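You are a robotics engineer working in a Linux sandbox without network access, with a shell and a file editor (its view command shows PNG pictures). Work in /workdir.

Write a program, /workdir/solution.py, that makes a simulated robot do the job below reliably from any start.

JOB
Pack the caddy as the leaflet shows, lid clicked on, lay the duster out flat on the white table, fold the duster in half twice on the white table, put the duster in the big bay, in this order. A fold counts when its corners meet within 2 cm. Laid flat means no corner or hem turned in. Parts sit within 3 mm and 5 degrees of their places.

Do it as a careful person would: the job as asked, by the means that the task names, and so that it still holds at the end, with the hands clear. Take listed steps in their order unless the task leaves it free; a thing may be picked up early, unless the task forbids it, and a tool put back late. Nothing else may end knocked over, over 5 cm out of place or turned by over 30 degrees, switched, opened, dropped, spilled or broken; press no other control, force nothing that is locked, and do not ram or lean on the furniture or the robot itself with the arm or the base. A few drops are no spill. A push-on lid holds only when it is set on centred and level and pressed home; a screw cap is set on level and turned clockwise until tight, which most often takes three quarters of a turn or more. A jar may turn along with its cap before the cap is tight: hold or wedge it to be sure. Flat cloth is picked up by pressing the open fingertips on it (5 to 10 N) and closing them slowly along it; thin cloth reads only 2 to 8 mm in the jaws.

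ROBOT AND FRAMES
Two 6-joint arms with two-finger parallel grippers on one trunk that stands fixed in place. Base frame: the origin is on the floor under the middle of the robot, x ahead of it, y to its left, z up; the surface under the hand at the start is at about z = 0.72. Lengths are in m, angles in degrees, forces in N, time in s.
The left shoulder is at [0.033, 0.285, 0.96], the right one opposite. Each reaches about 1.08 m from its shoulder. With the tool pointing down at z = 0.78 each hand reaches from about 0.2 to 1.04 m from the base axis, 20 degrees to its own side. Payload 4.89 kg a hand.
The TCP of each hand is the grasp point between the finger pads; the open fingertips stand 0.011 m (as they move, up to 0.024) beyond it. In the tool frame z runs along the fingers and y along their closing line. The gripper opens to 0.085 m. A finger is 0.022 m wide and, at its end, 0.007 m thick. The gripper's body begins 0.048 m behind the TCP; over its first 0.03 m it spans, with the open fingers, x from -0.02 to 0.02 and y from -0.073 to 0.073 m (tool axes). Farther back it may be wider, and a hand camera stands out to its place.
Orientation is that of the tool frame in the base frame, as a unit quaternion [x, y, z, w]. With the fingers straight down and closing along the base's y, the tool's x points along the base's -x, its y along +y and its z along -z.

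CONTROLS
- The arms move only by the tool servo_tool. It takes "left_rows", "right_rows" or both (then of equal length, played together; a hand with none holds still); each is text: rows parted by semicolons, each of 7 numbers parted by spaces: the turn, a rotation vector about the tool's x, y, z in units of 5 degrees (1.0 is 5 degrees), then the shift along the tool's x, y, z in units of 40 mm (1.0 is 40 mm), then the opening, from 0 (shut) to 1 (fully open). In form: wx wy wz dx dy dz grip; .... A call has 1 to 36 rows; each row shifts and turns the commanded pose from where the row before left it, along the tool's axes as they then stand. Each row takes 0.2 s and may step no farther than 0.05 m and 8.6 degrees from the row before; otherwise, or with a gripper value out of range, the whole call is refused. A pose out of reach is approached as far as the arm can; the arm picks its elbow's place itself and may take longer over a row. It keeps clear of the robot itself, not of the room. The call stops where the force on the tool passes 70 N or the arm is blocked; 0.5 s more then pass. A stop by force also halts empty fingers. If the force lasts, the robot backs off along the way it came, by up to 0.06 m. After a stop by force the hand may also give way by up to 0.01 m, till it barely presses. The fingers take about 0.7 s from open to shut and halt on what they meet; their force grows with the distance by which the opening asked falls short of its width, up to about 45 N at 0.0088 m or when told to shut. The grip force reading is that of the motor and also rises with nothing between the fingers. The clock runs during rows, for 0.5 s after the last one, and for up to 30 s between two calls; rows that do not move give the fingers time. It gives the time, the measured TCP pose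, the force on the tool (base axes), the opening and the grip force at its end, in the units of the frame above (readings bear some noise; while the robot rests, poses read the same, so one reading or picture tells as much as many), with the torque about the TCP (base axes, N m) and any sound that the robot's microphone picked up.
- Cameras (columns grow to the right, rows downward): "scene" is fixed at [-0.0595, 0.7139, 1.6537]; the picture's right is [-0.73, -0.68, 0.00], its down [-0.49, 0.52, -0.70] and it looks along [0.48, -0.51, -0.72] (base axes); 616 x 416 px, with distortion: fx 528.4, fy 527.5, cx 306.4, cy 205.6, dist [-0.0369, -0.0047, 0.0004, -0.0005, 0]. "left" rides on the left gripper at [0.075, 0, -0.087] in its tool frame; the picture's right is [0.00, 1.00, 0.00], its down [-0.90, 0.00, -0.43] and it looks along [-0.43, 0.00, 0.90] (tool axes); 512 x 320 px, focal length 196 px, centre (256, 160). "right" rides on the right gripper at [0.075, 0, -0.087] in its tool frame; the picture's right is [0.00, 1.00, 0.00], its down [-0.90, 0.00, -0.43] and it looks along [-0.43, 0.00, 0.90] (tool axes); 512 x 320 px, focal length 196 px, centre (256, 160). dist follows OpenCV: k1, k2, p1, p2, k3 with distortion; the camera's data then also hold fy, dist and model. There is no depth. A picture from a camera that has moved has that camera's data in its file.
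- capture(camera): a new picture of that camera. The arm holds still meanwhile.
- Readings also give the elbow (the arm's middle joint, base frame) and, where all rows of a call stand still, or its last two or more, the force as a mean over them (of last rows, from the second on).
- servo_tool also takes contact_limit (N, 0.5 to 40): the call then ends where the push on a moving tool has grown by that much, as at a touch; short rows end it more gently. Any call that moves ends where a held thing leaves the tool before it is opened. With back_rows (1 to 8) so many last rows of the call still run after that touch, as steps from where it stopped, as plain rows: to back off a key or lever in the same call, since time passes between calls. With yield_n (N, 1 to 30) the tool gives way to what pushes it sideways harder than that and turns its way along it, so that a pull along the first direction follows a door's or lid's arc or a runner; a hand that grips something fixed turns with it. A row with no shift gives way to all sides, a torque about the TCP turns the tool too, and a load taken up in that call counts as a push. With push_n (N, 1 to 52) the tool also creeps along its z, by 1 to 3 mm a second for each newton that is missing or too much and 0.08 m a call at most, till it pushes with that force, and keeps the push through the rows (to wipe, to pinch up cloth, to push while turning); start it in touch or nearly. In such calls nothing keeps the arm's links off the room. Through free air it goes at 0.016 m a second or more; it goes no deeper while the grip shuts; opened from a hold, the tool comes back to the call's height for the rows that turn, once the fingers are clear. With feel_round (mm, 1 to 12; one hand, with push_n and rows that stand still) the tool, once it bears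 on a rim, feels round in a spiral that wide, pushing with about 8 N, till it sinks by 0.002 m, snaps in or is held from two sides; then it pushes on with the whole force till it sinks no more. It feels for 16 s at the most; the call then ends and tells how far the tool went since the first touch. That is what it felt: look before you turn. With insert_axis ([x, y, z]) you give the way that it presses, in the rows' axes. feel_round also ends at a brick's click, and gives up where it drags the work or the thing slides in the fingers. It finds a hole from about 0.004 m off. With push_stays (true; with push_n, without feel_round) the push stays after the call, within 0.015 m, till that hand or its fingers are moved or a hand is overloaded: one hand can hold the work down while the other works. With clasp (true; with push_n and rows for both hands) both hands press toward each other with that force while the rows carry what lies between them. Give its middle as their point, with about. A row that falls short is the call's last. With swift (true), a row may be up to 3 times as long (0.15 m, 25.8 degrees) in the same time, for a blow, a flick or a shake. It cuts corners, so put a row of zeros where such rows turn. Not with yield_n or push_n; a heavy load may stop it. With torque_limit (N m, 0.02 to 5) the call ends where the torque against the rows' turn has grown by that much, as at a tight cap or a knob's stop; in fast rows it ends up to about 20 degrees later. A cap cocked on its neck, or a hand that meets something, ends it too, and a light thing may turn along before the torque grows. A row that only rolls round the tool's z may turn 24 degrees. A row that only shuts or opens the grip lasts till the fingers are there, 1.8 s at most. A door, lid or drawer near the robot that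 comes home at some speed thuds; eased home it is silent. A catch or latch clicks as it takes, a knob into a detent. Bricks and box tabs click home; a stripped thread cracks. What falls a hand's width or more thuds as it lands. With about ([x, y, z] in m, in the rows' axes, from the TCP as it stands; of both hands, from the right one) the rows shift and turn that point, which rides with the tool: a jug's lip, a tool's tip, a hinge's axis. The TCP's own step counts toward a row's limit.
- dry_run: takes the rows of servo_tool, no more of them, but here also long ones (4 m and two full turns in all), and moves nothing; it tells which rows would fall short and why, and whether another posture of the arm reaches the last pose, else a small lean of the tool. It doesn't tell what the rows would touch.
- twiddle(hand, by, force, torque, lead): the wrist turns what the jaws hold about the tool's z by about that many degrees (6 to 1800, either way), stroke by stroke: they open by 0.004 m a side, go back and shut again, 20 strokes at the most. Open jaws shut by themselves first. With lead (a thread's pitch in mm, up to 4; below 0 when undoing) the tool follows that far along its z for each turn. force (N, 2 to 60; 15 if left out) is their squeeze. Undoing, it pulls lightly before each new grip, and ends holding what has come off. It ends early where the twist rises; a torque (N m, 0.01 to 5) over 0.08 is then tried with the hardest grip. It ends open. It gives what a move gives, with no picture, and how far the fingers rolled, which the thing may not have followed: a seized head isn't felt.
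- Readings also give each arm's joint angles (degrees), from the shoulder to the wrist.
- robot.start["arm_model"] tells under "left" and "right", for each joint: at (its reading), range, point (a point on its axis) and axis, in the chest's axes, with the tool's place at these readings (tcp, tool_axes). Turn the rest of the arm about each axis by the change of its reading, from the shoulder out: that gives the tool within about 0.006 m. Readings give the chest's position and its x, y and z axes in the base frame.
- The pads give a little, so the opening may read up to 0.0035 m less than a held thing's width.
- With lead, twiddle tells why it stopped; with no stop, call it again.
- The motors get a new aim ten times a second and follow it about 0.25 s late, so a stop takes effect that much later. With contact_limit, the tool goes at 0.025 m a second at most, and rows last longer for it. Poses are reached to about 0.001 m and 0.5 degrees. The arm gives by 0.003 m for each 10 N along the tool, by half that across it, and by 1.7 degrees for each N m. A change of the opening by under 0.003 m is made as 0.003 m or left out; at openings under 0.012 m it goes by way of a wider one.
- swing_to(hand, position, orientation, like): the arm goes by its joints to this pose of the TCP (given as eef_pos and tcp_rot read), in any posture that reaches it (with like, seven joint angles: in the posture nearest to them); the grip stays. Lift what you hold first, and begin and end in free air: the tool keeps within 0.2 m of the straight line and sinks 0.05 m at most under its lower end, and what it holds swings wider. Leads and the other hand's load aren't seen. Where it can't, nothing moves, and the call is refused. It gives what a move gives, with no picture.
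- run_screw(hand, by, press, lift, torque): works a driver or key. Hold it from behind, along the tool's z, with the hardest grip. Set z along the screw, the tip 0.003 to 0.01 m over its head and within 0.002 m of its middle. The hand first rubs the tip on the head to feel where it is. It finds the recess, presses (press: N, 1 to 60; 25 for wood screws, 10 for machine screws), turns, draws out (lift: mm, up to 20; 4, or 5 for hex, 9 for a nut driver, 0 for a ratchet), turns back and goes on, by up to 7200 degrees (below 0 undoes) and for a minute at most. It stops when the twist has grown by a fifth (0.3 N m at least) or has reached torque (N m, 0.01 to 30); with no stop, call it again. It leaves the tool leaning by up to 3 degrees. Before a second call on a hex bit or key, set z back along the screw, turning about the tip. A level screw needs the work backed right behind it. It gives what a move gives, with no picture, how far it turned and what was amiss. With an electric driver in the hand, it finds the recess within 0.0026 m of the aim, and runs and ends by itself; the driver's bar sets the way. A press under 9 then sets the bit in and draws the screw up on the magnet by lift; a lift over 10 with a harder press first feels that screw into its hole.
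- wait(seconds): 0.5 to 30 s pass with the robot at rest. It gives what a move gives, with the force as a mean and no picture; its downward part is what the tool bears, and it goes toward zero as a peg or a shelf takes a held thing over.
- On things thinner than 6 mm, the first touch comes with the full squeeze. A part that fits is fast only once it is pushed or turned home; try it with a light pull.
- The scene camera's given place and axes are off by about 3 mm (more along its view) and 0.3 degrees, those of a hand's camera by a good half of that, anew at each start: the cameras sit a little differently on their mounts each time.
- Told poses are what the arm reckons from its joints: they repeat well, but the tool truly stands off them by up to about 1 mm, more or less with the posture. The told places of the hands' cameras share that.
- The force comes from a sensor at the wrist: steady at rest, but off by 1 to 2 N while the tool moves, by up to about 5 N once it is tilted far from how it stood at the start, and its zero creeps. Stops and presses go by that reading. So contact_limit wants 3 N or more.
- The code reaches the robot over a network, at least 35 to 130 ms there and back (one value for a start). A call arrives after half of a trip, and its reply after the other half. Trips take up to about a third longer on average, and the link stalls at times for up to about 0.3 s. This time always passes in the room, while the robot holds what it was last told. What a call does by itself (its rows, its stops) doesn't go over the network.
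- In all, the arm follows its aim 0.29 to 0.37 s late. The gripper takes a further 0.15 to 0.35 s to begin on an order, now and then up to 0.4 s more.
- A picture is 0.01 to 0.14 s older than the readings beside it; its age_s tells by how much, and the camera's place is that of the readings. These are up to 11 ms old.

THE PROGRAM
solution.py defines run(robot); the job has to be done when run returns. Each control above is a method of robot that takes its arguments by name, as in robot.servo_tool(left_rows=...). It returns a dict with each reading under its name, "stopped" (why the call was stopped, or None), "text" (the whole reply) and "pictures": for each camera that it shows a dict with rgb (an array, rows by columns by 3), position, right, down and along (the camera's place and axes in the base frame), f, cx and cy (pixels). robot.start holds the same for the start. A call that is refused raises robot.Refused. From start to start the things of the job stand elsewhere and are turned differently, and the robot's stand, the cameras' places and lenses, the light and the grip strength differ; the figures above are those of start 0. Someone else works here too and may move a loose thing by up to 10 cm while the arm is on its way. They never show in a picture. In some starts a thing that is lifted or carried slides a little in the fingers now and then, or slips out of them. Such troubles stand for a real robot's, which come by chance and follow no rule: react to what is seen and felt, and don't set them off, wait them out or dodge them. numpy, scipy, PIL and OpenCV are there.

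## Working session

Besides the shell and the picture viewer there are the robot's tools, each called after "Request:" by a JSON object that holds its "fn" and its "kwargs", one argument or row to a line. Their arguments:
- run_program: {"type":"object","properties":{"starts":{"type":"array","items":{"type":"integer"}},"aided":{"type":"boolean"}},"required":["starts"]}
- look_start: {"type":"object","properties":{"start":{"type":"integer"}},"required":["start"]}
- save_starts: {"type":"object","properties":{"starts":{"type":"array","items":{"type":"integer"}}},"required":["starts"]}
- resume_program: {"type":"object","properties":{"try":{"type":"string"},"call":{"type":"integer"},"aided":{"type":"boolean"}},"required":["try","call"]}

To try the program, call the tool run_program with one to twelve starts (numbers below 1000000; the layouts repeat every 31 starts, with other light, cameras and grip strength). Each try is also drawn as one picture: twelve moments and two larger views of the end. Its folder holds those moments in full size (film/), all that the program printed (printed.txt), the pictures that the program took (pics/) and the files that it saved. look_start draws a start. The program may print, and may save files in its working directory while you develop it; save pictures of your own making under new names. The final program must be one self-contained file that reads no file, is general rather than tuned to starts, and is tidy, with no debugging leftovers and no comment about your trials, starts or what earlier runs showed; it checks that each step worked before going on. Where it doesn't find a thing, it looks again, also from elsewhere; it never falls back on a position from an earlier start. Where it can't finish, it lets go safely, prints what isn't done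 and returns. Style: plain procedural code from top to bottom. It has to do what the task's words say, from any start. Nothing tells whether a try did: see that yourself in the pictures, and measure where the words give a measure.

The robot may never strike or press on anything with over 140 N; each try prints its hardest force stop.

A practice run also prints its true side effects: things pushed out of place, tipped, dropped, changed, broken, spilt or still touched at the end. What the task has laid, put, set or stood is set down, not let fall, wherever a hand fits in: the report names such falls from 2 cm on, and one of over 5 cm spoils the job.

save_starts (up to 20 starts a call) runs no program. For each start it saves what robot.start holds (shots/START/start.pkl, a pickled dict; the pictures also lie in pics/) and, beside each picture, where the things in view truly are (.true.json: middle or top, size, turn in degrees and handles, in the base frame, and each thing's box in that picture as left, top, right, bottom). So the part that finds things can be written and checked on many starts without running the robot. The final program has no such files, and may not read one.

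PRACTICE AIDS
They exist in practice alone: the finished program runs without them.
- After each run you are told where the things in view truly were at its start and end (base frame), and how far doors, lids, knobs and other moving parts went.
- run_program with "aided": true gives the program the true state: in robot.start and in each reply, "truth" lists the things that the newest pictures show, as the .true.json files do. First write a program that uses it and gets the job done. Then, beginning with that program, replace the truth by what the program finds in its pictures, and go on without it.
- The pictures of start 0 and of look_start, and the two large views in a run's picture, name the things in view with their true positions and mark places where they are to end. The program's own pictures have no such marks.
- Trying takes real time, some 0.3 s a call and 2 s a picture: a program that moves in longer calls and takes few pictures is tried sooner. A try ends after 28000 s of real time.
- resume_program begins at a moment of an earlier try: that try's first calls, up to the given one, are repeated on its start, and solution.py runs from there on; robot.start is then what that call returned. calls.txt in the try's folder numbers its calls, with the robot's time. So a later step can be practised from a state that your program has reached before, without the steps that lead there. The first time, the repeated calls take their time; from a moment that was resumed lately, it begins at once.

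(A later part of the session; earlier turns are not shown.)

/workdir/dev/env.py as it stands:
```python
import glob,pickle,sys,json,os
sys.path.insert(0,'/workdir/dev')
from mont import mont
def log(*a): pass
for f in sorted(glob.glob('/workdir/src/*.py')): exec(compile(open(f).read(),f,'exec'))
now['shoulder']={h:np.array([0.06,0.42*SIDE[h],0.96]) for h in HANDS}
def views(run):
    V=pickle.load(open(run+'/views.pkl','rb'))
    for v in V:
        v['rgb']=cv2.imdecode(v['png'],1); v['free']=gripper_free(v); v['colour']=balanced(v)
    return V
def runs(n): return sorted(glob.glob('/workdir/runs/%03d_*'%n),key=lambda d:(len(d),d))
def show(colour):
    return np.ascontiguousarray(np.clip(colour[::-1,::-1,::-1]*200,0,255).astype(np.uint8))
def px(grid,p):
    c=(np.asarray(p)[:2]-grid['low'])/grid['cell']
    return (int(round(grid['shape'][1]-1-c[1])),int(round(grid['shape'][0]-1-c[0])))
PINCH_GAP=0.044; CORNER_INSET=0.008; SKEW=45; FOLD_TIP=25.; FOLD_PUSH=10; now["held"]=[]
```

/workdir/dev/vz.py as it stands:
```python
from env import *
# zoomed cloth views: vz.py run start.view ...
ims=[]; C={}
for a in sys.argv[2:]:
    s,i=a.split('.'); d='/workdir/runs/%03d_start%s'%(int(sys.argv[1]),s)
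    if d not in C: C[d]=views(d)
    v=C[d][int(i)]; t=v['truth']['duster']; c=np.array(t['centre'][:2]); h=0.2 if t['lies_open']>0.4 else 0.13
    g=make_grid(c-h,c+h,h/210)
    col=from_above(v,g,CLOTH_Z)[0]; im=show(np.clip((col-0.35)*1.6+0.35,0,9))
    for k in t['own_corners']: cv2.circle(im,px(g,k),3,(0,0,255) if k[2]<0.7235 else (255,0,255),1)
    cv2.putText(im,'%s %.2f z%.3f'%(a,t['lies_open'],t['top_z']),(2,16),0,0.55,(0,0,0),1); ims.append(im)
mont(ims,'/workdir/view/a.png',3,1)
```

```bash
cd /workdir && for k in "137 30" "131 30" "126 31"; do set -- $k; grep -A20 "^LAY $2 " runs/017_start$1/log.txt | grep -v -E "dry|PINCH|overhead|pinch<take_grips  " | sed -E 's/<lay_out_flat//; s/stopped in row.*/STOP/; s/<take_grips<carry_out//' | cut -c1-215; echo; done; python3 dev/vz.py 17 137.30 137.31 137.29 131.30 131.31 126.32
```

```text
LAY 30 [0.9174, 0.3146, 45.0] cost 1.4077 way [1.0, 0.0] spin 2.763 [0.6608, -0.0402, 0.749, -47.763, 0.0, 0.0] [0.6475, -0.3164, 0.749, 42.237, 0.0, 0.0]
#210 444.5 take_grips<carry_out   L17[0.6612 -0.0404 0.8012|-47.6 0.1 -0.0] F[0.5, -0.7, 0.8] w0.0445 R17[0.6472 -0.3172 0.7987|41.9 -0.1 -0.3] F[0.3, -0.1, -0.1] w0.0441
#212 454.3 pinch {'push_n': 8}  L10[0.6611 -0.0409 0.7451|-47.8 0.0 0.0] F[-0.1, -0.7, 8.0] w0.0021
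#213 455.4 pinch   L2[0.6604 -0.0402 0.7472|-47.8 0.0 0.0] F[0.3, -0.5, 0.6] w0.0021
#215 461.2 pinch {'push_n': 8}  R10[0.6477 -0.3156 0.7454|41.9 0.1 0.1] F[0.7, 2.1, 7.4] w0.0021
#216 462.3 pinch   R2[0.6476 -0.3160 0.7479|41.9 0.0 0.3] F[-0.1, 2.9, -0.1] w0.0021
#217 467.0 carry_out   L20[0.2709 -0.0380 1.0790|-45.0 -0.2 -0.4] F[0.6, -5.0, 0.6] w0.0021 R20[0.2713 -0.3155 1.0798|45.0 0.2 0.2] F[0.3, 4.2, 0.1] w0.0021
#218 468.3 carry_out {'contact_limit': 3}  L2[0.2699 -0.0324 1.0793|-44.8 0.1 -0.6] F[0.6, -4.7, 0.4] w0.0021 R2[0.2717 -0.3201 1.0795|45.0 0.1 0.4] F[0.3, 4.3, 0.1] w0.0021 STOP
SPAN 0.2765 0.2873
#219 469.8 carry_out   L4[0.2726 -0.0360 1.0784|-45.0 -0.1 0.6] F[0.0, -1.6, 0.4] w0.0021 R4[0.2710 -0.3175 1.0794|45.4 -0.1 -0.6] F[-0.1, 0.7, 0.3] w0.0021
#220 474.3 carry_out   L19[0.6319 -0.0376 0.7640|-45.0 0.2 0.2] F[0.1, -0.7, 0.7] w0.0021 R19[0.6324 -0.3168 0.7643|45.0 0.0 -0.1] F[-0.6, -0.3, 0.4] w0.0021
#221 476.6 carry_out   L8[0.6308 -0.0380 0.7505|-45.2 -0.1 -0.3] F[-1.1, -0.7, 5.5] w0.0021 R8[0.6316 -0.3170 0.7479|45.0 0.0 -0.1] F[-0.6, 0.1, 0.2] w0.0021
#222 479.1 smooth_out {'push_n': 4}  L9[0.6519 -0.0164 0.7487|-45.0 -0.5 -0.3] F[0.5, -0.5, 0.6] w0.0580
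#223 481.5 smooth_out {'push_n': 4}  R9[0.6518 -0.3369 0.7465|45.0 0.0 0.0] F[0.3, 0.0, -0.5] w0.0583
#224 482.5 smooth_out   L1[0.6517 -0.0165 0.7884|-45.0 -0.3 -0.2] F[0.1, -0.5, 0.5] w0.0580 R1[0.6517 -0.3372 0.7870|45.0 0.1 -0.1] F[-0.6, -0.4, -0.5] w0.0583

LAY 30 [1.5058, 0.2827, 45.0] cost 2.6721 way [1.0, 0.0] spin 2.0555 [0.9149, 0.063, 0.7499, -47.0555, 3.4064, -3.6601] [0.9074, -0.1824, 0.749, 42.9445, 0.0, 0.0]
#193 404.6 take_grips<carry_out   L19[0.9143 0.0602 0.8020|-47.3 3.7 -3.9] F[0.2, 0.1, 0.3] w0.0436 R19[0.9087 -0.1812 0.8001|43.3 0.4 0.2] F[-0.7, -0.2, 0.6] w0.0445
#195 409.2 pinch {'push_n': 8}  L10[0.9163 0.0624 0.7462|-47.3 3.7 -3.3] F[-0.7, 1.2, 7.3] w0.0008
#196 410.2 pinch   L2[0.9151 0.0621 0.7475|-47.3 3.7 -3.3] F[0.1, 0.0, -0.2] w0.0008
#197 412.1 take_grips<carry_out   L3[0.9097 0.0582 0.7649|-47.0 3.2 -3.9] F[0.1, -0.4, -0.7] w0.0520
#199 417.1 pinch {'push_n': 8}  L10[0.9093 0.0559 0.7461|-47.0 3.8 -3.5] F[-0.2, -0.2, 8.9] w0.0016
#200 418.2 pinch   L2[0.9085 0.0567 0.7464|-47.0 3.7 -3.3] F[-0.2, 0.1, -0.4] w0.0016
#202 427.7 pinch {'push_n': 8}  R10[0.9081 -0.1809 0.7455|42.9 0.4 0.2] F[0.2, 2.7, 8.0] w0.0044
#203 429.3 pinch   R2[0.9074 -0.1814 0.7468|42.9 -0.2 0.3] F[-0.7, 3.4, 0.4] w0.0020
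#204 434.0 carry_out   L20[0.5261 0.0440 1.0789|-45.2 -0.1 -0.6] F[0.4, -6.3, -0.4] w0.0020 R20[0.5245 -0.1992 1.0769|45.3 0.4 0.0] F[-0.1, 7.2, -0.2] w0.0020
#205 435.1 carry_out {'contact_limit': 3}  L4[0.5255 0.0451 1.0799|-45.3 -0.2 -0.3] F[-0.2, -0.6, -0.6] w0.0016 R4[0.5241 -0.2011 1.0769|45.3 0.3 0.1] F[-0.5, 0.6, -0.1] w0.0020 STOP
SPAN 0.2441 0.246
#206 436.5 carry_out   L4[0.5267 0.0415 1.0786|-44.8 0.1 -0.0] F[-0.6, 0.8, -0.8] w0.0016 R4[0.5256 -0.1966 1.0797|44.8 0.0 -0.1] F[-0.5, -0.1, -0.5] w0.0020
#207 441.0 carry_out   L19[0.8855 0.0428 0.7636|-45.3 0.2 0.5] F[-0.3, 0.3, 0.0] w0.0016 R19[0.8846 -0.1983 0.7629|45.2 -0.2 -0.2] F[-0.8, -0.2, -0.2] w0.0020
#208 443.2 carry_out   L8[0.8862 0.0400 0.7543|-44.7 0.1 -0.3] F[-2.9, 0.4, 10.9] w0.0020 R8[0.8859 -0.1968 0.7487|44.7 0.1 0.0] F[-0.4, 0.1, 0.0] w0.0020

LAY 31 [0.7815, 0.3226, 60.0] cost 1.5668 way [1.0, 0.0] spin -86.0575 [0.4559, 0.0392, 0.749, 56.0718, 0.0, 0.0] [0.7261, 0.0206, 0.749, 116.0718, 0.0, 0.0]
#220 487.9 take_grips<carry_out   L19[0.4553 0.0392 0.7981|55.9 0.1 0.1] F[0.3, -0.2, -0.3] w0.0440 R19[0.7244 0.0206 0.7993|116.4 -0.5 0.0] F[-0.6, 0.3, 0.2] w0.0444
#222 493.0 pinch {'push_n': 8}  L10[0.4564 0.0390 0.7455|55.8 -0.2 0.0] F[-1.2, 0.8, 7.1] w0.0020
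#223 494.0 pinch   L2[0.4561 0.0398 0.7475|55.8 -0.1 0.2] F[-0.1, -0.2, -0.9] w0.0020
#225 499.8 pinch {'push_n': 8}  R10[0.7265 0.0207 0.7452|116.2 -0.2 0.3] F[-3.7, -1.1, 8.2] w0.0020
#226 500.9 pinch   R2[0.7257 0.0207 0.7467|116.2 -0.4 0.2] F[-3.0, 0.8, 0.0] w0.0020
#227 506.2 carry_out   L23[0.3261 0.0274 1.0785|-29.5 -0.0 -0.1] F[0.7, -1.9, -1.7] w0.0020 R23[0.3254 -0.2425 1.0778|30.0 0.5 -0.1] F[0.0, 2.7, -0.4] w0.0020
#228 507.3 carry_out {'contact_limit': 3}  L2[0.3255 0.0289 1.0786|-29.5 -0.0 -0.5] F[-0.2, -2.8, -1.4] w0.0020 R2[0.3256 -0.2436 1.0777|29.9 0.5 0.3] F[-0.4, 4.2, 0.1] w0.0020 STOP
SPAN 0.2708 0.2722
#229 508.8 carry_out   L4[0.3273 0.0248 1.0786|-30.1 0.2 0.3] F[-1.1, -0.1, -1.3] w0.0020 R4[0.3260 -0.2407 1.0788|29.9 -0.1 -0.4] F[-0.3, 1.0, -0.3] w0.0020
#230 513.2 carry_out   L19[0.6851 0.0241 0.7628|-30.1 -0.1 -0.1] F[-0.6, -0.3, -0.9] w0.0020 R19[0.6860 -0.2384 0.7634|30.4 -0.1 -0.3] F[-0.4, 0.8, 0.0] w0.0020
#231 515.5 carry_out   L8[0.6861 0.0239 0.7484|-30.1 -0.1 -0.1] F[-0.4, -0.9, -1.4] w0.0020 R8[0.6871 -0.2397 0.7490|30.0 -0.4 0.2] F[-1.4, 2.2, 2.2] w0.0020
#232 518.0 smooth_out {'push_n': 4}  L9[0.7003 0.0499 0.7463|-30.1 -0.1 -0.2] F[-0.2, -0.5, -1.1] w0.0576
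#233 520.5 smooth_out {'push_n': 4}  R9[0.7007 -0.2656 0.7417|29.9 -0.1 0.4] F[-0.3, 0.7, 0.4] w0.0584
#234 521.3 smooth_out   L1[0.6999 0.0494 0.7864|-30.1 -0.0 -0.1] F[-0.1, 0.1, -2.0] w0.0576 R1[0.7017 -0.2654 0.7812|29.9 -0.1 0.4] F[-0.1, 0.2, -0.7] w0.0584
```

View /workdir/view/a.png

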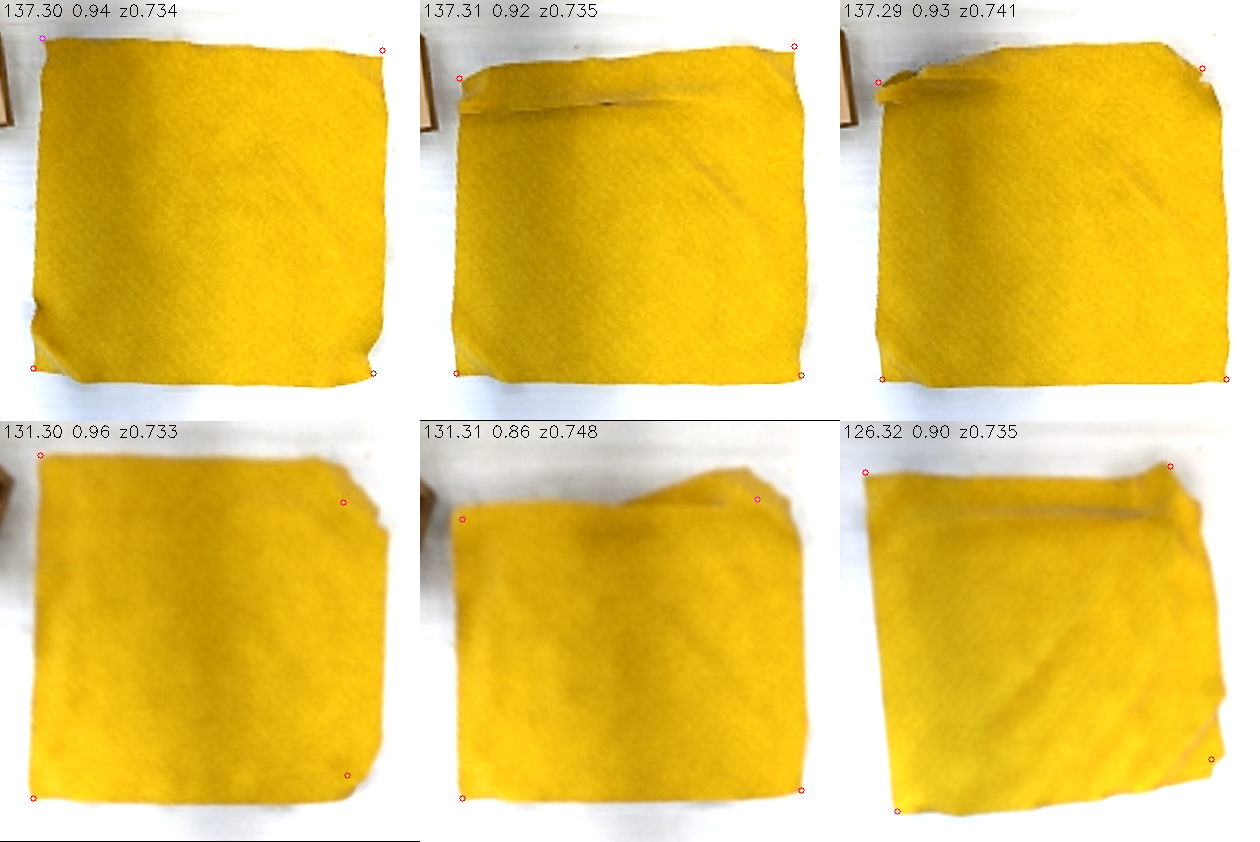

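```bash
cd /workdir && python3 dev/vc.py 17 0.36 127 149 125; grep -E "^(LAY|SPOT)" runs/017_start127/log.txt | cut -c1-200; grep dry runs/017_start127/log.txt | cut -c1-150 | sort -k2 | uniq -c -f1 | sort -rn | head -8; grep -E "CADDY|HELD" runs/017_start148/log.txt
```

```text
SPOT [0.7235, -0.0519] [-0.0935, -0.1919] (84, 78)
LAY 25 [0.6956, 0.2024, 45.0] cost 3.9206 way [-1.0, 0.0] spin -37.9163 [0.6008, 0.0399, 0.7493, -52.4984, 0.8384, -1.0763] [0.731, -0.1273, 0.7497, 172.5016, -0.8384, 1.0763]
LAY 26 [0.5357, 0.3079, 45.0] cost 1.3743 way [1.0, 0.0] spin -41.2467 [0.6049, 0.0905, 0.749, -3.674, 0.0, 0.0] [0.7803, -0.1094, 0.749, 86.326, 0.0, 0.0]
LAY 27 [0.8726, 0.0] cost 6.6848 way [0.0, -1.0] spin 113.1989 [0.6615, 0.005, 0.749, -113.1989, 0.0, 0.0]
LAY 28 [1.8397, 0.0] cost 4.9684 way [0.0, -1.0] spin -10.3593 [0.7413, -0.2691, 0.749, 10.3593, 0.0, 0.0]
LAY 29 [0.6944, 0.0] cost 3.4644 way [0.0, -1.0] spin 72.4746 [0.6702, -0.2783, 0.749, -72.4746, 0.0, 0.0]
LAY 30 [1.6577, 0.0] cost 3.3605 way [0.0, -1.0] spin 55.4577 [0.7297, -0.2944, 0.749, -55.4577, 0.0, 0.0]
LAY 31 [1.0459, 0.0] cost 2.5044 way [0.0, -1.0] spin -44.2067 [0.7498, -0.3614, 0.749, 44.2067, 0.0, 0.0]
LAY 32 [2.075, 0.0] cost 3.4726 way [0.0, -1.0] spin 20.0643 [0.7163, -0.286, 0.749, -20.0643, 0.0, 0.0]
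      8 #100 dry every row is in reach
CADDY [-0.0005, 0.0018, -0.0377] 0.9902
HELD tin [-0.0002, -0.0002] -0.0007 1.0
CADDY [0.0013, 0.0003, -0.1498] 0.7127
HELD tin [0.0, -0.0004] -0.0002 1.0
CADDY [0.0013, 0.0005, -0.1375] 0.6631
HELD tin [-0.0004, 0.0004] 0.0004 1.0
CADDY [0.0014, -0.0012, -0.0266] 0.5914
HELD tin [0.0002, -0.0001] -0.0002 1.0
CADDY [0.0014, 0.0004, -0.0982] 0.7005
```

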